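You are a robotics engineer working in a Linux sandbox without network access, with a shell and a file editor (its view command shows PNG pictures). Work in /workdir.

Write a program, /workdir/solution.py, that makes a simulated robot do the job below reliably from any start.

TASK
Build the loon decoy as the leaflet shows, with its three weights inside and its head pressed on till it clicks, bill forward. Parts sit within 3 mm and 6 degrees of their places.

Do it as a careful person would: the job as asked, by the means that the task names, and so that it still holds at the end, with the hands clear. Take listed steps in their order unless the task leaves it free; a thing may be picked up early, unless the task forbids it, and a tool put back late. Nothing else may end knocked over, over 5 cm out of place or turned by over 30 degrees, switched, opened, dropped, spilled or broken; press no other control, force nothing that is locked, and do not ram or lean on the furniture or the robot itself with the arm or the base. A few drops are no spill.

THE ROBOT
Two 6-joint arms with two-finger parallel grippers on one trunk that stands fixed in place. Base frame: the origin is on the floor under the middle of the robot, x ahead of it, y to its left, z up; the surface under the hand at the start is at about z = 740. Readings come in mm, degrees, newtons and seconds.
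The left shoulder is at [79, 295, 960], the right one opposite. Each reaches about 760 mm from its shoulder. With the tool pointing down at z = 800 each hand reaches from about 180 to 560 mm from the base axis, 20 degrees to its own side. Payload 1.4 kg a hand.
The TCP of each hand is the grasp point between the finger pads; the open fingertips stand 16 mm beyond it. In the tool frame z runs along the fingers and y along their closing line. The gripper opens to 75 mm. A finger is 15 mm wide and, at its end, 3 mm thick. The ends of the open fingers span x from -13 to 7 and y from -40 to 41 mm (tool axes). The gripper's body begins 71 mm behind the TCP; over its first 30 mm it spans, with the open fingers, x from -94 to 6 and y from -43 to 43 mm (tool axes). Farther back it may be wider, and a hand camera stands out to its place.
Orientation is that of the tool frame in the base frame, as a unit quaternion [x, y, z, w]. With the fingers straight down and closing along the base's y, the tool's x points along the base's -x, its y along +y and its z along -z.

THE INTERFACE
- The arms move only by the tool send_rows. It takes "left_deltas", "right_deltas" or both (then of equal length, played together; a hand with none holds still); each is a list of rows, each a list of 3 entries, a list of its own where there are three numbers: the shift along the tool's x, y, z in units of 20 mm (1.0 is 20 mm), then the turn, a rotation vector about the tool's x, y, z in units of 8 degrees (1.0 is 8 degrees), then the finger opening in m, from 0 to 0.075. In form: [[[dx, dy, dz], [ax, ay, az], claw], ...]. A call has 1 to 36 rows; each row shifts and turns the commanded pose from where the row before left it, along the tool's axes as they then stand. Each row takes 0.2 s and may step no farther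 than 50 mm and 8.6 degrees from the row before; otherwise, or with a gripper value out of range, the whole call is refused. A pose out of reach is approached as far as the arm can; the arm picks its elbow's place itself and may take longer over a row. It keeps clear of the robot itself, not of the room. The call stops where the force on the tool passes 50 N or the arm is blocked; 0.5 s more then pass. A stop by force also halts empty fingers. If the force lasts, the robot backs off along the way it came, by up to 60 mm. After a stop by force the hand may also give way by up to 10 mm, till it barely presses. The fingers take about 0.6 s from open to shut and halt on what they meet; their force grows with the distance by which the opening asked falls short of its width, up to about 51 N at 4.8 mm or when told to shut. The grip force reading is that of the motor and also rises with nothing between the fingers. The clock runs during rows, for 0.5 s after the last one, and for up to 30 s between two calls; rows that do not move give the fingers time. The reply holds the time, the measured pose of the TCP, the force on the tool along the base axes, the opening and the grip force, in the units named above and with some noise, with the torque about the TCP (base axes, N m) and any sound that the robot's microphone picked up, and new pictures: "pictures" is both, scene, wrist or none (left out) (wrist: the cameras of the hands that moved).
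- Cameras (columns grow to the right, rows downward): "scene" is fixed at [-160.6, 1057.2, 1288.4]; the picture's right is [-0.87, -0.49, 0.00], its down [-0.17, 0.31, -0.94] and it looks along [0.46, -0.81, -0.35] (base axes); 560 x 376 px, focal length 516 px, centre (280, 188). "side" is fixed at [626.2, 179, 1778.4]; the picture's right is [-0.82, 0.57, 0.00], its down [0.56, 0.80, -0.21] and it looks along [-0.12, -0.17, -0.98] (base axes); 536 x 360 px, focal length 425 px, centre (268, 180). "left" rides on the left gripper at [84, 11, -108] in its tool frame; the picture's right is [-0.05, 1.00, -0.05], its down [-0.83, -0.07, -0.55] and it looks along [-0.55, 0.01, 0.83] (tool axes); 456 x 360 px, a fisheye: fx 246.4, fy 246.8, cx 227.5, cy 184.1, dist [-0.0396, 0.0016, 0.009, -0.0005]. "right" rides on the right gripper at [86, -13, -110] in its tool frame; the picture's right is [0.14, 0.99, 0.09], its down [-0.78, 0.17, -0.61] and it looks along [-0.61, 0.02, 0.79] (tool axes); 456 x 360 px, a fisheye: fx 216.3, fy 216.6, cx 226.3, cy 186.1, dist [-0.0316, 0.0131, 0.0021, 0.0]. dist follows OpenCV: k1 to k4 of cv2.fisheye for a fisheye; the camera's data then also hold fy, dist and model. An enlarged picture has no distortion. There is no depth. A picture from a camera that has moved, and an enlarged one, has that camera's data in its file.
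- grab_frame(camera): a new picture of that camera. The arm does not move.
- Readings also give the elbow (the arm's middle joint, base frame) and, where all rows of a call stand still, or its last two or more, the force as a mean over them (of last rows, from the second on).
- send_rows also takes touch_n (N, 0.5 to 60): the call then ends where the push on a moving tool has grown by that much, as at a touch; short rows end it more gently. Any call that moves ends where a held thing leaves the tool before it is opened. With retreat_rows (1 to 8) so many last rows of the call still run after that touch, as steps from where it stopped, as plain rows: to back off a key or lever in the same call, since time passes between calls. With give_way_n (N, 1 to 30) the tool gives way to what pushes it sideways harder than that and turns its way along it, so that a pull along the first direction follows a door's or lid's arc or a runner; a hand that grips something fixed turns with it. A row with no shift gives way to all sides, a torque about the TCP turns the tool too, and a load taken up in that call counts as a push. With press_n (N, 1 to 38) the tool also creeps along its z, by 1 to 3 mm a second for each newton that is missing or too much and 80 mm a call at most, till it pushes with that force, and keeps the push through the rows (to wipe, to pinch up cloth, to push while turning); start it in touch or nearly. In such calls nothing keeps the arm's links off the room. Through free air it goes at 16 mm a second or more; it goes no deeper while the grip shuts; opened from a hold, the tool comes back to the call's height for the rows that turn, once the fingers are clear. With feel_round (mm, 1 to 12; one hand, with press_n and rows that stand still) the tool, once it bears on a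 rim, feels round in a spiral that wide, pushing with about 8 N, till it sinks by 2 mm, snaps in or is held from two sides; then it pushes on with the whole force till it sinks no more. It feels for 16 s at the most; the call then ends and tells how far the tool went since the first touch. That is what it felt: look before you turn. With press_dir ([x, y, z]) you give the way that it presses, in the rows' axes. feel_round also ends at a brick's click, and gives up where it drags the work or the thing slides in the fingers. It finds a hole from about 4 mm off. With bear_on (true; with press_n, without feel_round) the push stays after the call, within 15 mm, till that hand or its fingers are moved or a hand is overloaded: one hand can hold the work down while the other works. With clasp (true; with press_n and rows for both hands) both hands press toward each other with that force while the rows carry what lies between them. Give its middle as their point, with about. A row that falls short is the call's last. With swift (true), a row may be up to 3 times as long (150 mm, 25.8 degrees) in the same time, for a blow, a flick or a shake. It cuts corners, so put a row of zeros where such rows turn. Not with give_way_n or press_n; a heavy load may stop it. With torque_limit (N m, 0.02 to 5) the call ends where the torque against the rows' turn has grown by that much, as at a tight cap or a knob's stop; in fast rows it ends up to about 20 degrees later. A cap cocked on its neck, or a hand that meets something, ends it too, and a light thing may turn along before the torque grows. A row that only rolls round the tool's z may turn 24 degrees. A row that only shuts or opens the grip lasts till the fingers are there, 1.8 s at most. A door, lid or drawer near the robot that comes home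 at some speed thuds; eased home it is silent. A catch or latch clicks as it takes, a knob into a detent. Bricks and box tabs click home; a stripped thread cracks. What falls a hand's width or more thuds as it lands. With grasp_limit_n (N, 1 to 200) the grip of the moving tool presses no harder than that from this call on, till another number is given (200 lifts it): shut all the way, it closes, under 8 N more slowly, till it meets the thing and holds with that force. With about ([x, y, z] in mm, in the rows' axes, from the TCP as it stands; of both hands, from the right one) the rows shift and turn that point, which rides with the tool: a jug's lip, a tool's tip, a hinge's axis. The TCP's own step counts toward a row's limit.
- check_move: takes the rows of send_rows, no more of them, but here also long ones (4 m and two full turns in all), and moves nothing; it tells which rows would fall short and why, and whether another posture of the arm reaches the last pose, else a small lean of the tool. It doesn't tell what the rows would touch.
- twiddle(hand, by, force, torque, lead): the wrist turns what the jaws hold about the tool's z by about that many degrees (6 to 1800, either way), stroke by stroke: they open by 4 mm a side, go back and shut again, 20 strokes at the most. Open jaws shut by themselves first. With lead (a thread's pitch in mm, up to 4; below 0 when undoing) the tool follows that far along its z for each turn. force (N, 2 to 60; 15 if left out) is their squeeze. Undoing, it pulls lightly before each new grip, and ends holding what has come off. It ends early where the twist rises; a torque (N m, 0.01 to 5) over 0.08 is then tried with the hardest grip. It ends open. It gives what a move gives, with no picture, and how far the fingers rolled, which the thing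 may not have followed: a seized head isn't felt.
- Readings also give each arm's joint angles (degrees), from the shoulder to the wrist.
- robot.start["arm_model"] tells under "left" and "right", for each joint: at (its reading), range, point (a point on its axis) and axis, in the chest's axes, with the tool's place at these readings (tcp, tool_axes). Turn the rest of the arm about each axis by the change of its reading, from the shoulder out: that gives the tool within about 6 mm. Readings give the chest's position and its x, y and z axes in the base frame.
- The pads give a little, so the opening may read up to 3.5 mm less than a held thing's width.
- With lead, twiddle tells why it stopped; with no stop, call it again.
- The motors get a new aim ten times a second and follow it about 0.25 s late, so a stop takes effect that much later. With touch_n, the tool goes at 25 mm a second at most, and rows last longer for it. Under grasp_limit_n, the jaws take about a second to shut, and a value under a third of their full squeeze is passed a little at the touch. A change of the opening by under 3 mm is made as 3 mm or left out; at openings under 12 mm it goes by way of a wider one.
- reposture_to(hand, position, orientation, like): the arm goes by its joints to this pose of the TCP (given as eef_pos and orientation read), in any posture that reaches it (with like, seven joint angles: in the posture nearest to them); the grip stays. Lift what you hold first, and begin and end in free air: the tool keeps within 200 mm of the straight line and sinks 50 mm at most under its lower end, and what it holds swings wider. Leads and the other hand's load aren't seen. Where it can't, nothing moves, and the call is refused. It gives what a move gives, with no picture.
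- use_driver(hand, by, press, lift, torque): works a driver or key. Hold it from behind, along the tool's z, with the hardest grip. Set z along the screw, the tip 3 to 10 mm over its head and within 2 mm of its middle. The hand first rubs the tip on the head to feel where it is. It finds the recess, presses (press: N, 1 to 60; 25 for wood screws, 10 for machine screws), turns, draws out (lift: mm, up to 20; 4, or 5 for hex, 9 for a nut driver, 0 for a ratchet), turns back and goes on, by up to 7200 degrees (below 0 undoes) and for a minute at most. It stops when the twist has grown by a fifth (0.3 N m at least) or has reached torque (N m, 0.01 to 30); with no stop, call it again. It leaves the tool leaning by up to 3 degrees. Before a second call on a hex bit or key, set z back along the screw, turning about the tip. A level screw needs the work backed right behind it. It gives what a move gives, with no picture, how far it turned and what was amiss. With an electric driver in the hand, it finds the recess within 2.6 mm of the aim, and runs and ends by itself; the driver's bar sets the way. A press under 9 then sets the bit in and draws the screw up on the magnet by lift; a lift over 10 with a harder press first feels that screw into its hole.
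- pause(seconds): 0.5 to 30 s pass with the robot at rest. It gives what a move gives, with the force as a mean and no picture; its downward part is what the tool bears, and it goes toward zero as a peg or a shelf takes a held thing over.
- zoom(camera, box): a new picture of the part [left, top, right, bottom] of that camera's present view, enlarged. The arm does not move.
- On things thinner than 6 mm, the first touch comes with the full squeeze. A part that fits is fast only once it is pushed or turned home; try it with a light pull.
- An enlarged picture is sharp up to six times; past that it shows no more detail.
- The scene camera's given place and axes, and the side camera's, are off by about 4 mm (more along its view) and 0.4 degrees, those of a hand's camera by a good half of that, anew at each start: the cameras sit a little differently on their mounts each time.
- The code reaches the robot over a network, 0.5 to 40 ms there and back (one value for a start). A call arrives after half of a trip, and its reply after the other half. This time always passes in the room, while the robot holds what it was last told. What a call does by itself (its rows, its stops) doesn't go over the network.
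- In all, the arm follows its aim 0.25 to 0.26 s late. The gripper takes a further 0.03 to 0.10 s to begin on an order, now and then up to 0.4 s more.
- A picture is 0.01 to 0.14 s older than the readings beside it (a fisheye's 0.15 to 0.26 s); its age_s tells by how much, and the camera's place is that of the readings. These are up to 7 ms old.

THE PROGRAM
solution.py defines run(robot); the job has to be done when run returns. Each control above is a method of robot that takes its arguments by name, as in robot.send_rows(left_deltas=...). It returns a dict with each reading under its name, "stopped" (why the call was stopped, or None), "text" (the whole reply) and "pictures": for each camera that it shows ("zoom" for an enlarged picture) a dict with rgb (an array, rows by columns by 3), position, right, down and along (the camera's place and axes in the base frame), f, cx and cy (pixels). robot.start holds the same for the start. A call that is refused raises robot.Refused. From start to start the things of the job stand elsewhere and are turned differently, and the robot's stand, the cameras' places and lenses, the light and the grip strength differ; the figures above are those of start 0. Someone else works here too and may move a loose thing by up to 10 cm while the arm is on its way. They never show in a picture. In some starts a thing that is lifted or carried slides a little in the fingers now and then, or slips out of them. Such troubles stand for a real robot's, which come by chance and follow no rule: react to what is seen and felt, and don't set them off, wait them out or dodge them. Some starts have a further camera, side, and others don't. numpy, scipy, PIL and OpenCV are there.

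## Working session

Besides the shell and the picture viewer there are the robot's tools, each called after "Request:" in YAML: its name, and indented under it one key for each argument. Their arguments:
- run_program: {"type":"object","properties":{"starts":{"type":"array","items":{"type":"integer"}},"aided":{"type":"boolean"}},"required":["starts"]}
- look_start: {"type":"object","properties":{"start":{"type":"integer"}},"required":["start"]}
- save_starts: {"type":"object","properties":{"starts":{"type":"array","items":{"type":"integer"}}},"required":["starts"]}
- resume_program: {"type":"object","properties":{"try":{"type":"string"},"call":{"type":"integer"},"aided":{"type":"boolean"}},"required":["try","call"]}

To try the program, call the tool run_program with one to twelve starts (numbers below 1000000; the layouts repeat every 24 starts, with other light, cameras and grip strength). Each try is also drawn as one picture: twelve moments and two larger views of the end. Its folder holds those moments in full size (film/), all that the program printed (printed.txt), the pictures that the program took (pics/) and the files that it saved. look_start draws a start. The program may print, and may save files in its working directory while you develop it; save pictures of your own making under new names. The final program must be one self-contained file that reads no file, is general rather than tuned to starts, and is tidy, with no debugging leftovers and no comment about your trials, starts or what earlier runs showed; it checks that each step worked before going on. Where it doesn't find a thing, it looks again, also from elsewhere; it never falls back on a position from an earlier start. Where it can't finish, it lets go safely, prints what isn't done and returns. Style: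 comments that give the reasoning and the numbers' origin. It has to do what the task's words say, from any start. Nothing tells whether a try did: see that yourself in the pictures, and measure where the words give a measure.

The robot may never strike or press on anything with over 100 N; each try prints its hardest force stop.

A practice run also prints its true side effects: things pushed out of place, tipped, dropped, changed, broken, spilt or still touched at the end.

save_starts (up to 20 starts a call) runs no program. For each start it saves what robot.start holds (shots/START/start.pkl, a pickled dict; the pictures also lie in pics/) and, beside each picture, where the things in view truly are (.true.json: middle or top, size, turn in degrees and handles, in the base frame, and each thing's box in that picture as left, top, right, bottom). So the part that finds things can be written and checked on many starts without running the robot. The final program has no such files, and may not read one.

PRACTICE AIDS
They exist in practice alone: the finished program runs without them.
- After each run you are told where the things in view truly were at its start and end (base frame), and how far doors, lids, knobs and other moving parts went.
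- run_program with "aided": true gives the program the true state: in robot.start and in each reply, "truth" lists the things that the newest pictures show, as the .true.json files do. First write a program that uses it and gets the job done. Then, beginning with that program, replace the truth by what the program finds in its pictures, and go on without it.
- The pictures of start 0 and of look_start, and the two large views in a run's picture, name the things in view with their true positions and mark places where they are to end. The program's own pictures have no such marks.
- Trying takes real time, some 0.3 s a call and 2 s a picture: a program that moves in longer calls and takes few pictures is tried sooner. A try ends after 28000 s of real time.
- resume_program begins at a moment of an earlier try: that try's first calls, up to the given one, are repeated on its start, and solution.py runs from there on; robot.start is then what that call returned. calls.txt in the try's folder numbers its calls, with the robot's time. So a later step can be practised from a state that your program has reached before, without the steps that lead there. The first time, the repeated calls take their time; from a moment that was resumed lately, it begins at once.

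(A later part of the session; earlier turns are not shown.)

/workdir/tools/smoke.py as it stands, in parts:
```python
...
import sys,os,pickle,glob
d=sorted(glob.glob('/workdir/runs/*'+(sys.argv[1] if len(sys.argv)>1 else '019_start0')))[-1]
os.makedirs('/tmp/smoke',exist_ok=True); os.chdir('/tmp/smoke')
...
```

```bash
cd /workdir && cat src/60_world.py src/55_kit.py
```

```text
# ---------------------------------------------------------------------------
# The things on the table, and how they are found and followed.
# ---------------------------------------------------------------------------
class Table:
    def __init__(self, estimate):
        self.estimate, self.slots = estimate, estimate.add(740, [7])

    @property
    def pose(self):
        return shift(Z * self.estimate.x[self.slots])


class Thing:
    """A part. Its pose is told from its carrier: table, arm or decoy; None while it is lost."""

    def __init__(self, kind, estimate):
        self.kind, self.shape, self.estimate = kind, kind.shape, estimate
        self.slots, self.carrier, self.last_place = estimate.add(0, np.zeros(6)), None, None
        self.tried = []  # the tool's poses where the fingers have gone for it
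        self.faint = 0.53  # the share of its edges that shows when it is only faintly seen

    def put(self, carrier, T, mm, degrees):
        self.carrier, self.nominal, self.last_view = carrier, T, None
        self.estimate.reset(self.slots, 0, np.zeros(6))
        self.doubt(mm, degrees)

    def doubt(self, mm, degrees):
        self.estimate.covariance[self.slots, self.slots] += sigmas_of(mm, degrees) ** 2

    @property
    def local(self):
        moved, turned = np.split(self.estimate.x[self.slots], 2)
        return pose(rot(np.radians(turned)) @ self.nominal[:3, :3], self.nominal[:3, 3] + moved)

    @property
    def pose(self):
        return self.carrier.pose @ self.local


class Sighting(Fit):
    """A fit of a thing in a picture from an arm's hand, up to mm from where it is expected.

    moved holds the mm and degrees by which the thing may have been disturbed since it was seen.
    """

    def __init__(self, world, arm, view, thing, mm=0, turns=(0,), moved=(0, 0)):
        def predict():
            return inv(arm.pose @ arm.camera) @ thing.pose

        self.estimate, self.thing, self.moved = world.estimate, thing, moved
        shape, mean = thing.shape, predict()
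        slots = np.unique(np.r_[arm.slots, thing.slots, thing.carrier.slots, world.table.slots])
        self.slopes = self.estimate.slopes(predict, slots, shape.centre)
        extra = self.slopes[:, thing.slots] * sigmas_of(*moved)
        # A shape's size is known to a percent or two, and so is the distance that it tells.
        farther = max(0.006, 0.3 / shape.radius) * (inv(mean)[:3, 3] - shape.centre)
        extra = np.c_[extra, np.r_[farther, 0, 0, 0]]
        self.prior = (self.slopes @ self.estimate.covariance @ self.slopes.T + extra @ extra.T
                      + spread(0.3, 0.25))
        others, guess = world.others(arm, thing), mean
        if mm:
            # A held thing swings about the fingers' closing line, any other about the upright.
            axis = thing.local[1, :3] if thing.carrier is arm else thing.pose[2, :3]
            guesses = mean @ shift(shape.centre) @ turn(axis, np.array(turns)) @ shift(-shape.centre)
            guess = slide(view, shape, guesses, mm, others)[0][1]
        super().__init__(view, shape, guess, (mean, self.prior), others,
                         max(5 if mm else 3, 6 / view.scale(apply(guess, shape.centre))))
        self.step = step_between(mean, self.pose, shape.centre)
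        self.surprise = np.sqrt(self.step @ np.linalg.solve(self.prior, self.step))

    def accept(self):
        self.thing.doubt(*self.moved)
        self.estimate.update(self.slopes, self.prior, self.step, self.weight)


CLEAR = 0.78  # the share of a thing's edges that shows when it is clearly there

# A grid over all of the table that the arms reach.
CELL = 5.0
GRID = np.moveaxis(np.mgrid[120:860:CELL, -760:700:CELL, 0:1], 0, -1)[:, :, 0]
FLAT = np.array([1, 1, 0.005]), np.array([0.03, 0.03, 1])  # how a thing on the table can be off
SLID = (10, 1, 10), (3, 14, 3)  # the mm and degrees by which a part may slide between the pads


def scan_table(view, table, hiding):
    """Which cells of the grid a picture shows, and which of them haven't the colour of the wood."""
    points = apply(table, GRID)
    valid = view.shows(points) & (view.sample(view.cover(hiding), points) == 0)
    valid &= dot(unit(points), table[:3, 2]) < -0.5
    wood = valid & np.all(np.abs(GRID[..., :2] - (420, -50)) < (230, 450), axis=-1)
    if wood.sum() < 300:
        return np.zeros((2,) + valid.shape, bool)
    red, green, blue = np.moveaxis(view.sample(view.rgb, points) + 8, -1, 0)
    dark, cool, pale = (c - np.median(c[wood]) for c in (-np.log(red), green / red, blue / red))
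    return valid, valid & ((dark > 0.9) | (cool > 0.18) | (pale > 0.19))


def try_rests(view, thing, spot, rests, mm, others=()):
    """The best few matches of a thing that lies in each of these ways within mm of a spot."""
    slid = []
    for rest in rests:
        period = thing.kind.period if abs(rest[2, 2]) > 0.9 else 360
        yaws = np.arange(0, period, 10 if thing.shape.radius > 70 else 15)
        slid += slide(view, thing.shape, spot @ turn(Z, yaws) @ rest, mm, others)[:3]
    return slid


class World:
    def __init__(self, robot):
        self.estimate = Estimate()
        self.table = Table(self.estimate)
        self.arms = [Arm(robot, side, self.estimate) for side in ("left", "right")]
        self.decoy = Thing(HULL, self.estimate)
        self.things = [self.decoy] + [Thing(kind, self.estimate) for kind, _ in STEPS]
        self.things += [Thing(DOWEL, self.estimate) for _ in range(4)]
        self.fingertips = Thing(HULL, self.estimate)
        self.overviews, self.missed = [], []
        self.clutter = np.full(GRID.shape[:2], -99.0)

    def known(self, but=None):
        return [thing for thing in self.things if thing.carrier and thing is not but]

    def others(self, arm, but=None):
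        """The hand and the known things, as (shape, pose in the frame of the hand's camera)."""
        eye = inv(arm.pose @ arm.camera)
        hand = [] if but is self.fingertips else [(fingers(round(arm.width)), inv(arm.camera))]
        return hand + [(STAND, eye)] + [(thing.shape, eye @ thing.pose) for thing in self.known(but)]

    def blobs(self, view, eye, foreign, kind):
        """Places amid bare table that are darker or paler than their surroundings, as kind is."""
        points = apply(eye, GRID + apply(kind.rests[0], kind.shape.centre) * Z)
        red, _, blue = np.moveaxis(np.log(view.sample(view.rgb, points) + 8), -1, 0)
        sign = -cv2.erode(red, np.ones((3, 3))) if kind.dark else blue - red
        size = min(kind.shape.radius / 3, 14 if kind.dark else 35) / CELL
        blob = ndimage.gaussian_filter(sign, size) - ndimage.gaussian_filter(sign, 2.5 * size)
        steep = dot(unit(points), eye[:3, 2]) < -0.6
        top = (blob == ndimage.maximum_filter(blob, 7)) & view.shows(points) & steep
        top &= blob > (0.06 if kind.dark else 0.02)
        top &= ndimage.uniform_filter(1.0 * foreign, int((2 * kind.shape.radius + 50) / CELL)) < 0.6
        return GRID[top][np.argsort(-blob[top])][:int(3 + 400 / kind.shape.radius)]

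    def candidates(self, arm, view, thing, rests):
        """Poses at different places where a lost thing may be lying, the likeliest first."""
        shape = thing.shape
        others, eye = self.others(arm), inv(arm.pose @ arm.camera) @ self.table.pose
        bare, slid, fits = view.without(others), [], []
        places = list(self.blobs(bare, eye, scan_table(view, eye, others)[1], thing.kind))
        if shape is not thing.kind.shape:  # with parts on it, the decoy is neither dark nor pale
            around = thing.last_place * [1, 1, 0] + circle(60, 0, n=5)
            places += list(around[view.shows(apply(eye, around))])
        for place in places:
            slid += try_rests(bare, thing, eye @ shift(place), rests, min(shape.radius * 0.7, 55))
        for score, T in best_first(slid)[:8 * len(rests)]:
            if score > 0.2:
                loose = spread([20, 20, 12], [2, 2, 10], (inv(T) @ eye)[:3, :3])
                fit = Fit(view, shape, T, (T, loose), others, 6)
                fits.append(((score + fit.support) / 2 * (fit.shown > 0.5), fit.pose))
        poses = []
        for score, T in best_first(fits):
            if score > 0.45 and all(norm(apply(T - P, shape.centre)) > shape.radius for P in poses):
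                poses.append(T)
        return poses

    def search(self, arm, again):
        """Looks for the lost things in a picture from where the hand is, the biggest first.

        What is sought again may have fallen, and so may lie any way up.
        """
        view = arm.look()
        self.overviews.append((arm, arm.joints, view))
        self.glance(arm, view, 45)
        lost = [thing for thing in self.things if not thing.carrier]
        for kind in sorted({thing.kind for thing in lost}, key=lambda k: (-k.shape.radius, k.name)):
            wanted = [thing for thing in lost if thing.kind is kind]
            shape, rests = wanted[0].shape, kind.rests[:None if again else 1]
            # A shadow may hide one side of a thing. Little else resembles the hull or a dark part.
            enough = CLEAR - (0.13 if kind is HULL or again and kind.dark else 0.04 * again)
            for T in self.candidates(arm, view, wanted[0], rests)[:len(wanted) + 2]:
                if wanted:
                    close_up = arm.zoom(view, apply(T, shape.points))
                    if self.identify(arm, close_up, wanted[0], T, rests, enough):
                        wanted.pop(0)

    def lay(self, thing, T, mm, degrees, sight=Z):
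        """Takes a thing to lie on the table, about as in T but moved along a line of sight."""
        T = inv(self.table.pose) @ T
        T, rest = max(itertools.product(T @ thing.kind.alike, thing.kind.rests),
                      key=lambda pair: dot(pair[0][2, :3], pair[1][2, :3]))
        flat = turn(Z, np.degrees(rotvec(T[:3, :3] @ rest[:3, :3].T)[2])) @ rest
        way = apply(T, thing.shape.centre) - apply(flat, thing.shape.centre)
        thing.put(self.table, shift(way - sight * way[2] / sight[2]) @ flat,
                  mm * FLAT[0], degrees * FLAT[1])
        if rest[2, 2] < 0.9:  # on a rounded side it may lean a little
            thing.doubt((0, 0, 0.7), (2, 2, 0) if thing.kind is HEAD else (3, 3, 0))

    def identify(self, arm, view, thing, T, rests, enough):
        """Takes a candidate for the thing if an enlarged picture shows it lying one of these ways."""
        camera, centre = arm.pose @ arm.camera, thing.shape.centre

        def sighting(guess):
            self.lay(thing, camera @ guess, 50, 10, camera[:3, :3] @ apply(guess, centre))
            seen = Sighting(self, arm, view, thing, 6)
            return seen.support * (seen.shown > 0.5 and seen.surprise < 4.5), seen

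        spot = inv(camera) @ self.table.pose @ shift(apply(camera @ T, centre) * [1, 1, 0])
        slid = try_rests(view, thing, spot, rests, 15, self.others(arm))
        guesses = [T] + [guess for _, guess in best_first(slid)[:2 * len(rests)]]
        support, seen = sighting(max(guesses, key=lambda guess: sighting(guess)[0]))
        if support > enough:
            seen.accept()
            if thing.last_place is not None and norm(thing.pose[:3, 3] - thing.last_place) < 6:
                thing.faint = max(thing.faint - 0.08, 0.3)  # it hadn't gone, so it is hard to see
        else:
            thing.carrier = None
        return bool(thing.carrier)

    def match(self, arm, view, thing, mm):
        """The best sighting of a known thing near its place, with a score."""
        held = thing.carrier is arm
        turns = range(-40, 41, 5) if held else range(-24, 25, 4)
        moved = SLID if held else (15 * FLAT[0], 12 * FLAT[1])
        # It is where it was, or the arm is further off than thought, or it has moved. The less
        # likely cases have to fit better, all the more if the fingers leave few edges to fit.
        best, score = None, 0
        for case, handicap in (((), 0), ((mm, turns), 0.03), ((mm, turns, moved), 0.1)):
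            if score < CLEAR:
                seen = Sighting(self, arm, view, thing, *case)
                handicap *= 1.3 / max(seen.shown, 0.1) if held else 1
                if seen.support - handicap > score and seen.surprise < 5:
                    best, score = seen, seen.support - handicap
        return best, score

    def track(self, arm, view, thing, mm=25, closely=True):
        """Corrects a known thing's pose by a picture. False if it isn't seen near its place."""
        best, score = self.match(arm, view, thing, mm)
        points = apply(inv(arm.pose @ arm.camera) @ thing.pose, thing.shape.points)
        small = view.shows(points).all() and np.ptp(view.project(points), axis=0).max() < 170
        if closely and small and score < CLEAR:
            best, score = max((best, score), self.match(arm, arm.zoom(view, points), thing, 15),
                              key=lambda pair: pair[1])
        if score > thing.faint:
            best.accept()
        return score > thing.faint

    def track_held(self, arm, view, thing):
        """As track. A held thing's pose is fitted anew only if the picture shows a change."""
        if thing.last_view and thing.kind.checked:
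            eye = inv(arm.camera)
            inside = cv2.erode(view.cover([(thing.shape, eye @ thing.local)]), np.ones((13, 13)))
            inside = inside > view.cover([(fingers(round(arm.width)), eye)])
            likeness = dot(*(unit(v.pattern[inside]) for v in (view, thing.last_view)))
            if likeness > 0.7:
                return True
            if likeness < 0.45:
                thing.doubt(*SLID)
        elif thing.last_view:
            seen = Sighting(self, arm, view, thing)
            if seen.support > CLEAR - 0.1 and seen.surprise < 3:
                return True
        thing.doubt((1, 0.3, 1), (0.5, 2, 0.5))
        thing.last_view = view
        return self.track(arm, view, thing, 20)

    def visible(self, arm, view, thing, share, samples=10):
        """Whether a picture ought to show this share of a thing's edges, and so many samples."""
        T = inv(arm.pose @ arm.camera) @ thing.pose
        if not view.shows(apply(T, thing.shape.centre)):
            return False
        trace = Trace(view, thing.shape, T, self.others(arm, thing))
        return trace.visible.sum() > max(share * trace.whole, samples)

    def glance(self, arm, view, mm=25, but=None):
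        """Follows the things that lie in plain view, and notes those that have gone."""
        for thing in self.known(but):
            distance = norm(apply(inv(arm.pose @ arm.camera) @ thing.pose, thing.shape.centre))
            if thing.carrier is self.table and distance < 520 and self.visible(arm, view, thing, 0.7, 45):
                near = distance < 280 and thing.kind is not DOWEL
                if not self.track(arm, view, thing, mm, near) and near:
                    self.lose(thing)

    def lose(self, thing):
        thing.last_place, thing.carrier = thing.pose[:3, 3], None
        self.missed.append(thing)

    def calibrate(self, arm, view):
        """Finds the camera's true place on the hand from the fingers in its picture."""
        self.fingertips.shape = fingers(round(arm.width, 1))
        self.fingertips.put(arm, np.eye(4), 0.3, 0)
        seen = Sighting(self, arm, view, self.fingertips, 8)
        if seen.support > 0.75 and seen.shown > 0.5:
            seen.accept()

    def map_clutter(self):
        """Maps how far (mm) each place lies inside what is neither bare table nor a known part."""
        odd, seen = np.zeros((2,) + GRID.shape[:2])
        for arm, joints, view in self.overviews:
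            eye = inv(arm.pose_at(joints) @ arm.camera)
            hiding = [(fingers(0), inv(arm.camera)), (STAND, eye)]
            hiding += [(thing.shape, eye @ thing.pose) for thing in self.known()]
            valid, foreign = scan_table(view, eye @ self.table.pose, hiding)
            odd, seen = odd + foreign, seen + valid
        filled = ndimage.binary_opening((odd > 0) & (2 * odd >= seen), np.ones((2, 2)))
        self.clutter = CELL * (ndimage.distance_transform_edt(filled)
                               - ndimage.distance_transform_edt(~filled))


# ---------------------------------------------------------------------------
# The kit: how each part may lie, where it belongs and how it can be held.
# ---------------------------------------------------------------------------
DOWN = turn(Y, 180)  # the tool pointing down, with its camera toward -x
PAD = shift([0, 0, 10])  # the middle of the pads' ends in the tool's frame
ROUND = 15  # the period that stands for a round part with two equal ends


def lying(shape, up):
    """The pose of a shape that lies on the origin with this direction of its own up."""
    up = unit(up)
    T = turn(unit(np.cross(up, Z) + 1e-9 * X), degrees_between(up, Z))
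    points = apply(T, shape.points)
    low, high = points.min(0), points.max(0)
    return shift(-np.r_[(low + high)[:2] / 2, low[2]]) @ T


def pinches(xs, zs, yaws=(0, 180), tilts=range(-25, 56, 5), frame=np.eye(4)):
    """Tool poses in a part's frame with the pads at (x, 0, z) of frame, and how awkward each is.

    A tilt lowers the camera's side. A grasp is best deep and in the middle.
    """
    x, z, yaw, tilt = np.array(list(itertools.product(xs, zs, yaws, tilts)), float).T
    tools = inv(frame) @ shift(np.c_[x, 0 * x, z]) @ turn(Z, yaw) @ turn(Y, -tilt) @ DOWN @ inv(PAD)
    return list(zip(tools, 0.2 * np.abs(x - x.mean()) + 2 * (z - z.min())))


class Kind:
    """A kind of part.

    ups lists its directions that may be up when it lies free, the usual one first; it can be set
    down on the first three. It looks the same after a turn by period degrees. It is width mm thick
    where it is held, and meets its peg or well entry mm above its seat. When it has fallen over, it
    is held at these xs from its middle, this deep under its top.
    """

    def __init__(self, name, ups, period, width=0, entry=0, grasps=(), xs=(), depths=()):
        self.name, self.shape = name, SHAPES[name]
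        self.rests = [lying(self.shape, up) for up in ups]
        self.period, self.width, self.entry = period, width, entry
        for up, depth in zip(ups[1:], depths):
            rest = lying(self.shape, np.round(up))
            top = apply(rest, self.shape.points)[:, 2].max()
            grasps = grasps + pinches(rest[0, 0] * np.array(xs), [top - depth], frame=rest)
        self.grasps, self.awkward = (np.array([grasp[i] for grasp in grasps]) for i in (0, 1))
        self.checked = self.shape.solids[0].tone == CHECKED
        self.dark = self.checked or self.shape.solids[0].tone == DARK
        self.alike = turn(Z, np.arange(0, 360, period))
        if period == ROUND:
            over = shift(2 * self.shape.centre) @ turn(X, 180)
            self.alike = np.concatenate([self.alike, over @ self.alike])


HULL = Kind("hull", [Z], 360)
WINGS = [Kind(name, [Z, side * Y, -Z - 0.22 * side * Y, -side * Y], 360, 32, 18,
              pinches((-40, -25, -10, 5), (9.5, 12.5)), (-30, -12, 6), (11, 8, 11))
         for name, side in (("wing+", 1), ("wing-", -1))]
WEIGHT = Kind("weight", [Z, X], ROUND, 22, WELL_DEPTH,
              pinches([0], (18, 21.5), [0], range(-60, 66, 5)))
TAIL = Kind("tail", [Z, X, [-0.06, 0, -1], Y, -Y], 360, 38.7, 18,
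            pinches((-22, -12, -2), (10, 13, 16)), [-13], (40, 11, 14, 14))
BACK = Kind("back", [Z, Y, -Z], 180, 41.4, 25,
            pinches((-30, -15, 0, 15, 30), (30, 32.5), [0]), (-19, 19), (19, 18))
COLLAR = Kind("collar", [Z, X], ROUND, 44, 36, pinches([0], (9.5, 12.5), [0], range(-60, 66, 5)))
HEAD = Kind("head", [[0.215, 0.976, 0.035], [0.215, -0.976, 0.035], Z], 360, 38, 20,
            pinches([0], [16]) + pinches([0], [11], (78, 68, -68, -78), range(-110, -34, 5))
            + pinches([0], [11], (-102, 102), range(85, 136, 5)))
# Four dowels of another kit stand on end near the wings. The least touch would topple them.
DOWEL = Kind("dowel", [Z], ROUND)

# The leaflet's steps after the hull, with each part's seat in the hull's frame.
STEPS = ([(WINGS[0], (14.6, 39.1, DECK)), (WINGS[1], (14.6, -39.1, DECK))]
         + [(WEIGHT, (x, 0, DECK - WELL_DEPTH)) for x in WELLS]
         + [(TAIL, (110.6, 0, DECK)), (BACK, (2, 0, DECK)), (COLLAR, (NECK, 0, DECK)),
            (HEAD, (NECK, 0, DECK + 16))])
```

```bash
cd /workdir && ls runs/*/rec.* | head -30; sed -i "s/019_start0/030_start200/" tools/smoke.py; cd /tmp/sm && OMP_NUM_THREADS=1 timeout 500 python3 /workdir/tools/smoke.py 2>&1 | tail -12
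```

```text
runs/020_start12/rec.pkl
runs/020_start14/rec.pkl
runs/020_start3/rec.pkl
runs/020_start5/rec.pkl
runs/020_start7/rec.pkl
runs/020_start9/rec.pkl
runs/021_start3/rec.pkl
runs/022_start10/rec.pkl
runs/022_start12/rec.pkl
runs/022_start3/rec.pkl
runs/022_start5/rec.pkl
runs/022_start6/rec.pkl
runs/022_start7/rec.pkl
runs/023_start11/rec.pkl
runs/023_start13/rec.pkl
runs/023_start15/rec.pkl
runs/023_start16/rec.pkl
runs/023_start17/rec.pkl
runs/023_start18/rec.pkl
runs/024_start19/rec.pkl
runs/024_start21/rec.pkl
runs/024_start22/rec.pkl
runs/024_start23/rec.pkl
runs/024_start3/rec.pkl
runs/024_start5/rec.pkl
runs/025_start21/rec.pkl
runs/025_start3/rec.pkl
runs/025_start5/rec.pkl
runs/026_start0/rec.pkl
runs/026_start1/rec.pkl
/workdir/tools/smoke.py:27: SyntaxWarning: invalid escape sequence '\^'
  os.system("grep -E 'FOUND|SEATED|SETB|STUCK' log.txt | awk '{print $1,$2}' | tr '\n' ' '; echo; grep -A60 CRASH log.txt | grep -v '\^\^' | tail -12 | cut -c1-160")
FOUND wing+ FOUND hull FOUND collar FOUND weight FOUND dowel FOUND dowel FOUND dowel 
```

```bash
cd /workdir && cat src/70_plan.py; grep -n "STAND" src/*.py; grep -n -B3 -A6 "^STAND" src/20_shapes.py
```

```text
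# ---------------------------------------------------------------------------
# Planning: which hand takes a part how, and where it is set down to be taken anew.
# Costs are in points; about one point stands for a lean of the tool by three degrees.
# ---------------------------------------------------------------------------
HOVER = 65  # the hand looks at a thing from this far above its place


def placed(poses, points):
    return points @ np.swapaxes(poses[..., :3, :3], -1, -2) + poses[..., None, :3, 3]


def under_chin(kind, T, tools):
    """Whether a finger would be under the chin of a standing head, with no way in from above."""
    return (kind is HEAD and T[2, 2] > 0.8) & (np.abs(tools[..., :3, 1] @ T[:3, 0]) > 0.5)


def way_out(kind, T, tools):
    """The step back that open fingers need before they can rise from a part that is over one."""
    back, tipped = -tools[..., :3, 2], np.abs(tools[..., 2, 1:2]) > 0.6
    return 40 * under_chin(kind, T, tools)[..., None] * unit(back * [1, 1, 0.3]) + 36 * tipped * back


class Room:
    """The things to keep clear of. Each reaches down to the table, as the hand comes from above."""

    def __init__(self, world, things, towed=np.eye(4)):
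        self.floor, self.clutter = world.table.pose[2, 3], world.clutter
        poses = [towed @ thing.pose if thing is world.decoy else thing.pose for thing in things]
        tops = [apply(T, solid.points) for T, thing in zip(poses, things)
                for solid in (BERTH if thing.kind is DOWEL else thing.shape).solids]
        self.solids = [Solid(np.vstack([top, top * [1, 1, 0] + (self.floor - 50) * Z]), DARK)
                       for top in tops + [STAND.points]]

    def clearance(self, points, limit=20.0):
        flat = points.reshape(-1, 3)
        out = np.full(len(flat), limit)
        for solid in self.solids:
            near = np.flatnonzero(flat[:, 2] < solid.points[:, 2].max() + limit)
            for axis, values in enumerate(solid.points.T[:2]):
                near = near[(flat[near, axis] > values.min() - limit)
                            & (flat[near, axis] < values.max() + limit)]
            for some in np.array_split(near, len(near) // 5000 + 1):
                out[some] = np.minimum(out[some], solid.distance(flat[some]))
        return out.reshape(points.shape[:-1])

    def intrusion(self, points):
        """How deep points may be in the clutter: pins of 60 mm, or a leaflet that leans back."""
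        cells = np.moveaxis((points - GRID[0, 0])[..., :2] / CELL, -1, 0)
        inside = ndimage.map_coordinates(self.clutter, cells, order=1, mode="nearest") + 6
        height = np.clip(1.4 * inside, 70, 200)
        return np.clip(np.minimum(inside, self.floor + height - points[..., 2]), 0, 40)

    def rate(self, arm, tools, opening):
        """The cost of working with the tool in each of these poses; inf where it can't."""
        cost = np.full(tools.shape[:-2], np.inf)
        able = tools[..., 2, 2] < -0.42
        slack = np.minimum(arm.solve(tools[able])[1], arm.solve(shift(HOVER * Z) @ tools[able])[1])
        able[able] = slack > 5
        tools, slack, hand = tools[able], slack[slack > 5], hand_points(opening)
        points = placed(tools, hand)
        margin = 0.06 * np.maximum(norm(hand) - 35, 0)  # a tool 3 degrees off moves far points more
        room = (self.clearance(points) - margin).min(-1)
        above = (points[..., 2] - margin).min(-1) - self.floor
        lean = degrees_between(tools[:, :3, 2], -Z)
        cost[able] = np.where(
            (room > 0.5) & (above > 2),
            0.3 * lean + 0.1 * np.maximum(lean - 28, 0) ** 2 + 1.5 * np.maximum(15 - slack, 0)
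            + np.maximum(7 - room, 0) ** 2 + 3 * self.intrusion(points).max(-1)
            + (100 * np.abs(tools[:, 2, 1]) if opening else 0), np.inf)
        return cost

    def best_tools(self, arm, poses, grasps, departures, opening):
        """For each grasp, the least cost and its tool pose over a part's equivalent poses.

        A departure is (yaw, roll, pitch, lift, cost): the tool is turned about its pads and lifted.
        """
        exact, tools = poses[:, None] @ grasps, []
        pad, across = (exact @ PAD)[..., :3, 3], exact[..., :3, 1]
        along = np.where(np.abs(across[..., 2:]) > 0.9, poses[:, None, :3, 0], np.cross(across, Z))
        for yaw, roll, pitch, lift, _ in departures:
            R = rot(np.radians(yaw) * Z) @ rot(np.radians(roll * along + pitch * across).reshape(-1, 3))
            tools.append(pose(R.reshape(pad.shape + (3,)) @ exact[..., :3, :3], pad + lift * Z))
        tools = np.concatenate(tools) @ inv(PAD)
        extra = np.repeat([departure[-1] for departure in departures], len(poses))
        cost = self.rate(arm, tools, opening) + extra[:, None]
        return cost.min(0), tools[cost.argmin(0), np.arange(len(grasps))]


# Fingers that shut a little askew pull a loose part straight. A part that is let go leaning a
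# little rocks upright; one that is held by its top and bottom is let go on an edge, so that it
# tips over. A part that is on its pegs or in its well drops the last few mm.
EXACT = [(0, 0, 0, 0, 0)]
ASKEW = [(yaw, roll, 0, 0.5 * abs(roll), 2.5 * abs(yaw) + abs(roll))
         for yaw in (0, -10, 10) for roll in (0, -7, 7)]
LEANING = [(0, 0, pitch, 0.35 * abs(pitch), abs(pitch) ** 3 / 12) for pitch in (0, -5, 5, -7.5, 7.5)]
ROCKING = [(0, 0, pitch, 0.15 * abs(pitch), pitch ** 2 / 8) for pitch in (0, -8, 8, -15, 15)]
TIPPING = [(0, roll, 0, 25, 20) for roll in (-33, 33)]
EARLY = [(0, 0, 0, lift, 3 * lift) for lift in (0, 3, 6)]
SET_DOWN = 45  # the cost of setting a part down and taking it anew
HOPELESS = 200  # the cost of leaving a part where no hand can take it


class Plan:
    """The cheapest way of one part to its seat, as things lie now or after towing the decoy."""

    def __init__(self, world, part, seat, towed=np.eye(4)):
        self.world, self.part, self.kind = world, part, part.kind
        self.room = Room(world, world.known(part), towed)
        self.seat = towed @ world.decoy.pose @ seat
        # The bill juts out beyond the hull, so it may meet the robot's stand.
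        self.blocked = STAND.solids[0].distance(apply(self.seat, part.shape.points)).min() < 5
        grasps, self.awkward = self.kind.grasps, self.kind.awkward
        # For each arm and grasp, the cost from holding the part so to having it seated.
        self.onward = np.array([self.seating(arm, grasps)[0] for arm in world.arms]) + self.awkward
        self.stops, self.overturned = None, part.pose[2, 2] < -0.3

    def taking(self, arm, T, departures=EXACT):
        cost, tools = self.room.best_tools(arm, T @ self.kind.alike, self.kind.grasps, departures,
                                           self.kind.width + 14)
        return np.where(under_chin(self.kind, T, tools), np.inf, cost), tools

    def letting_go(self, arm, T, grasps, departures, spare):
        opening = self.kind.width + spare
        cost, tools = self.room.best_tools(arm, T @ self.kind.alike, grasps, departures, opening)
        steps = way_out(self.kind, T, tools)
        if steps.any():
            away = shift(np.multiply.outer((0.5, 1), steps)) @ tools
            cost = np.maximum(cost, self.room.rate(arm, away, opening + 10).max(0))
        return cost, tools

    def seating(self, arm, grasps):
        cost, tools = self.letting_go(arm, self.seat, grasps, EXACT if self.kind is HEAD else EARLY, 6)
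        # A camera that looks along the table can't tell how far away the seat is.
        flat = np.maximum(degrees_between(tools[:, :3, :3] @ arm.camera[:3, 3], Z) - 58, 0)
        return cost + 0.3 * flat ** 2 + (np.inf if self.blocked else 0), tools

    def leaving(self, arm, T, grasps):
        departures = {HEAD: LEANING if T[2, 2] > 0.9 else EXACT, WEIGHT: ROCKING, COLLAR: ROCKING,
                      TAIL: ROCKING + TIPPING}.get(self.kind, EXACT + TIPPING)
        return self.letting_go(arm, T, grasps, departures, 14)

    def free_poses(self):
        """Poses on bare table, near the middles of the two arms' ranges and of their overlap."""
        places = GRID[18:90:6, 50:255:6].reshape(-1, 3) + self.room.floor * Z
        rests = self.kind.rests[:3 if self.kind is HEAD or self.overturned else 1]
        for rest, yaw in itertools.product(rests, range(0, self.kind.period, 30)):
            points = apply(rest, self.part.shape.points)
            low, high = points.min(0), points.max(0)
            ground = box(np.linspace(low[0], high[0], 9), np.linspace(low[1], high[1], 4), [5])
            poses = shift(places) @ turn(Z, yaw)
            points = placed(poses, ground)
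            cost = (20 * (35 - self.room.clearance(points, 35.0).min(-1))
                    + 200 * self.room.intrusion(points).max(-1))
            for middle in ((330, 0), (380, 220), (380, -220), (330, -400)):
                best = np.argmin(cost + norm(places[:, :2] - middle))
                if cost[best] < 400:
                    yield poses[best] @ rest

    def add_stops(self):
        """Lets the part be set down on its way, up to three times."""
        arms, grasps = self.world.arms, self.kind.grasps
        self.stops = list(self.free_poses())
        take = np.array([[self.taking(arm, T)[0] for arm in arms] for T in self.stops])
        leave = np.array([[self.leaving(arm, T, grasps)[0] for arm in arms] for T in self.stops])
        for _ in range(3 if self.stops else 0):
            self.from_stop = SET_DOWN + (take + self.onward).min((1, 2))
            by_stop = (leave + self.from_stop[:, None, None]).min(0) + self.awkward
            self.onward = np.minimum(self.onward, by_stop)

    def pick(self):
        """The arm, the grasp and the tool's pose to take the part with; None if there is none."""
        departures = EXACT if self.kind in (WEIGHT, COLLAR) else ASKEW
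        costs, tools = zip(*(self.taking(arm, self.part.pose, departures) for arm in self.world.arms))
        if np.isinf(costs).all():
            return None
        for tried in self.part.tried:  # it still lies here, so the likes of that grasp didn't work
            costs += 15 * np.maximum(1 - norm((tools - tried)[..., :3, :] / [1, 1, 1, 40]).max(-1), 0)
        if np.min(costs + self.onward) > np.min(costs) + np.min(self.onward) + SET_DOWN + 10:
            self.add_stops()
        total = costs + self.onward
        a, g = np.unravel_index(total.argmin(), total.shape)
        if np.isinf(total[a, g]):
            return None
        self.cost = total[a, g]
        return self.world.arms[a], self.kind.grasps[g], tools[a][g]

    def place(self, arm):
        """For the part as the arm holds it: whether it goes to its seat, and the tool's pose."""
        grasp = inv(self.part.local)[None]
        (cost,), (tool,) = self.seating(arm, grasp)
        ways = [(cost, True, tool)]
        if cost > np.min(self.onward) + SET_DOWN + 30:
            if self.stops is None:
                self.add_stops()
            for T, rest_of_way in zip(self.stops, self.from_stop):
                (cost,), (tool,) = self.leaving(arm, T, grasp)
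                ways.append((cost + min(rest_of_way, 1000), False, tool))
        cost, seated, tool = min(ways, key=lambda way: way[0])
        return seated, tool if np.isfinite(cost) else None

    def slides(self):
        """Ways to shove the part along the table: (contact, direction, length, pose after)."""
        T, shape = self.part.pose, self.part.shape
        points = apply(T, shape.points)
        ground = points * [1, 1, 0] + (self.room.floor + 11) * Z
        body = Solid(np.vstack([ground - 9 * Z, ground + 9 * Z]), DARK)
        for way in circle(1, 0, n=18):
            side = np.cross(Z, way)
            levers = (ground - body.centre) @ side
            for lever in np.linspace(levers.min(), levers.max(), 7)[1:-1]:
                behind = body.centre + lever * side - 200 * way
                contact = behind + way * body.entry(behind, way[None], 0)
                face = body.planes[np.argmax(body.planes @ np.r_[contact, 1]), :3]
                moved = np.eye(4)
                for length in range(5, 76 if dot(face, way) < -0.92 else 0, 5):
                    # The part trails the finger as friction lets it: it turns as if its weight
                    # lay on a ring of half its radius.
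                    finger = apply(moved, contact)
                    arm_ = finger - apply(moved, body.centre)
                    swing = np.cross(arm_, 5 * way) / (dot(arm_, arm_) + shape.radius ** 2 / 4)
                    moved = nudged(np.eye(4), np.r_[5 * way, swing], finger) @ moved
                    now = apply(moved, ground[::3])
                    if (self.room.clearance(now).min() < 0 or self.room.intrusion(now).max()
                            > self.room.intrusion(ground[::3]).max() + 2):
                        break
                    if length % 15 == 0:
                        yield contact, way, length, moved @ T

    def shove(self):
        """The cheapest shove toward where a hand can take the part; None if there is none.

        Gives its cost, the arm, the tool's first and last pose, and the part's pose after it.
        """
        arms, shape, slides = self.world.arms, self.part.shape, list(self.slides())
        pads = (self.kind.alike[:, None] @ self.kind.grasps).reshape(-1, 4, 4)

        def outlook(T):
            """The part may end 10 mm off, so it had better be well in range and in the open."""
            tools = T @ pads
            tools = tools[tools[:, 2, 2] < max(-0.85, tools[:, 2, 2].min() + 0.1)]
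            return (2 * max(30 - max(arm.solve(tools)[1].max() for arm in arms), 0)
                    + 4 * (28 - self.room.clearance(apply(T, shape.points), 28.0).min()))

        slides.sort(key=lambda slide_: outlook(slide_[3]) + 0.2 * slide_[2])
        yaw, lean, roll = np.array(list(itertools.product(
            range(-90, 91, 15), range(0, 56, 9), range(-90, 91, 45))), float).T
        attitudes = turn(Z, yaw) @ turn(Y, -lean) @ turn(Z, roll) @ DOWN @ inv(PAD)
        whole, run_ups, ways = Room(self.world, self.world.known()), np.array([[15], [25], [35]]), []
        for contact, way, length, T in slides:
            after = outlook(T) + min(min(self.taking(arm, T)[0].min() for arm in arms), HOPELESS)
            first = shift(contact - run_ups * way + 2 * Z)[:, None] @ attitudes
            last = shift(contact + (length - 7) * way + 2 * Z) @ attitudes
            for arm in arms:
                cost = (whole.rate(arm, first, 0) + self.room.rate(arm, last, 0)) / 2 + run_ups
                if np.isfinite(cost.min()):
                    ways.append((cost.min() + after + 0.2 * length, arm,
                                 first.reshape(-1, 4, 4)[cost.argmin()], way, length, T))
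            if len(ways) > 20:
                break
        if not ways:
            return None
        cost, arm, first, way, length, T = min(ways, key=lambda choice: choice[0])
        swept = placed(shift(np.outer(np.arange(40), way)) @ first, hand_points(0))
        run_up = np.maximum(Room(self.world, [self.part]).clearance(swept).min(-1), 0).argmin()
        return cost, arm, first, shift((run_up + length) * way) @ first, T


def plan_tow(world, part, seat, gap):
    """How to tow the decoy by its neck peg so that the seat is easier to get at, and the part has
    gap mm of room beside it. Gives the arm with its tool's first and last pose, or None.
    """
    decoy, room, rest = world.decoy, Room(world, world.known()), Room(world, world.known(world.decoy))
    peg = decoy.pose @ shift([NECK, 0, DECK])
    firsts = peg @ np.array([tool for tool, _ in pinches([0], [27], range(0, 360, 15))])
    taking, beside = [room.rate(arm, firsts, 34) for arm in world.arms], Room(world, [part])
    outline, middle, ways = apply(decoy.pose, decoy.shape.solids[0].points), decoy.pose[:3, 3], []

    def towed(step):
        return nudged(np.eye(4), step, middle)

    def crowding(points):
        return (3 * (gap - beside.clearance(points, float(gap)).min())
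                + 30 - rest.clearance(points, 30.0).min())

    now = Plan(world, part, seat).onward.min() + crowding(outline)
    for length in (0, 35, 70, 105, 140):
        for way, angle in itertools.product(circle(length, 0, n=12 if length else 1), (0, -0.5, 0.5)):
            step = np.r_[way, 0, 0, angle]
            swept = placed(np.array([towed(share * step) for share in np.linspace(0, 1, 9)]), outline)
            free, intrusion = rest.clearance(swept).min(-1), rest.intrusion(swept).max(-1)
            if free.min() >= min(free[0] - 1, 5) and intrusion.max() < intrusion[0] + 2:
                after = Plan(world, part, seat, towed(step))
                then = after.onward.min() + crowding(swept[-1])
                for arm, cost in zip(world.arms, taking):
                    cost = (cost + after.room.rate(arm, towed(step) @ firsts, 34)) / 2
                    first = firsts[cost.argmin()]
                    if then < now - 25 and np.isfinite(cost.min()):
                        ways.append((cost.min() + then + 0.1 * length + 10 * abs(angle),
                                     arm, first, towed(step) @ first))
        if ways and min(way[0] for way in ways) < 35:
            break
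    return min(ways, key=lambda way: way[0])[1:] if ways else None


src/20_shapes.py:171:STAND = Shape([Solid(box((-200, 168), (-443, 443), (700, 868)), DARK)])
src/60_world.py:127:        return hand + [(STAND, eye)] + [(thing.shape, eye @ thing.pose) for thing in self.known(but)]
src/60_world.py:298:            hiding = [(fingers(0), inv(arm.camera)), (STAND, eye)]
src/70_plan.py:32:                       for top in tops + [STAND.points]]
src/70_plan.py:111:        self.blocked = STAND.solids[0].distance(apply(self.seat, part.shape.points)).min() < 5
168-# The room that is left round a dowel.
169-BERTH = Shape([Solid(lathe([(18, 0), (18, 68)], n=12), DARK)])
170-# The robot's own stand in the base frame, with 8 mm to spare.
171:STAND = Shape([Solid(box((-200, 168), (-443, 443), (700, 868)), DARK)])
172-
173-# Sections of the finger on the tool's +y side, from its tip: z, x from, x to, y from, y to.
174-FINGER = ((14.6, -3.9, 6.9, 0, 2.3), (1, -15.8, 7, 0, 4.3), (-23.6, -37.7, 7.5, 1.35, 9.9),
175-          (-52, -58, 9.8, 2, 25), (-62, -94, 9.8, 2, 27))
176-
177-
```

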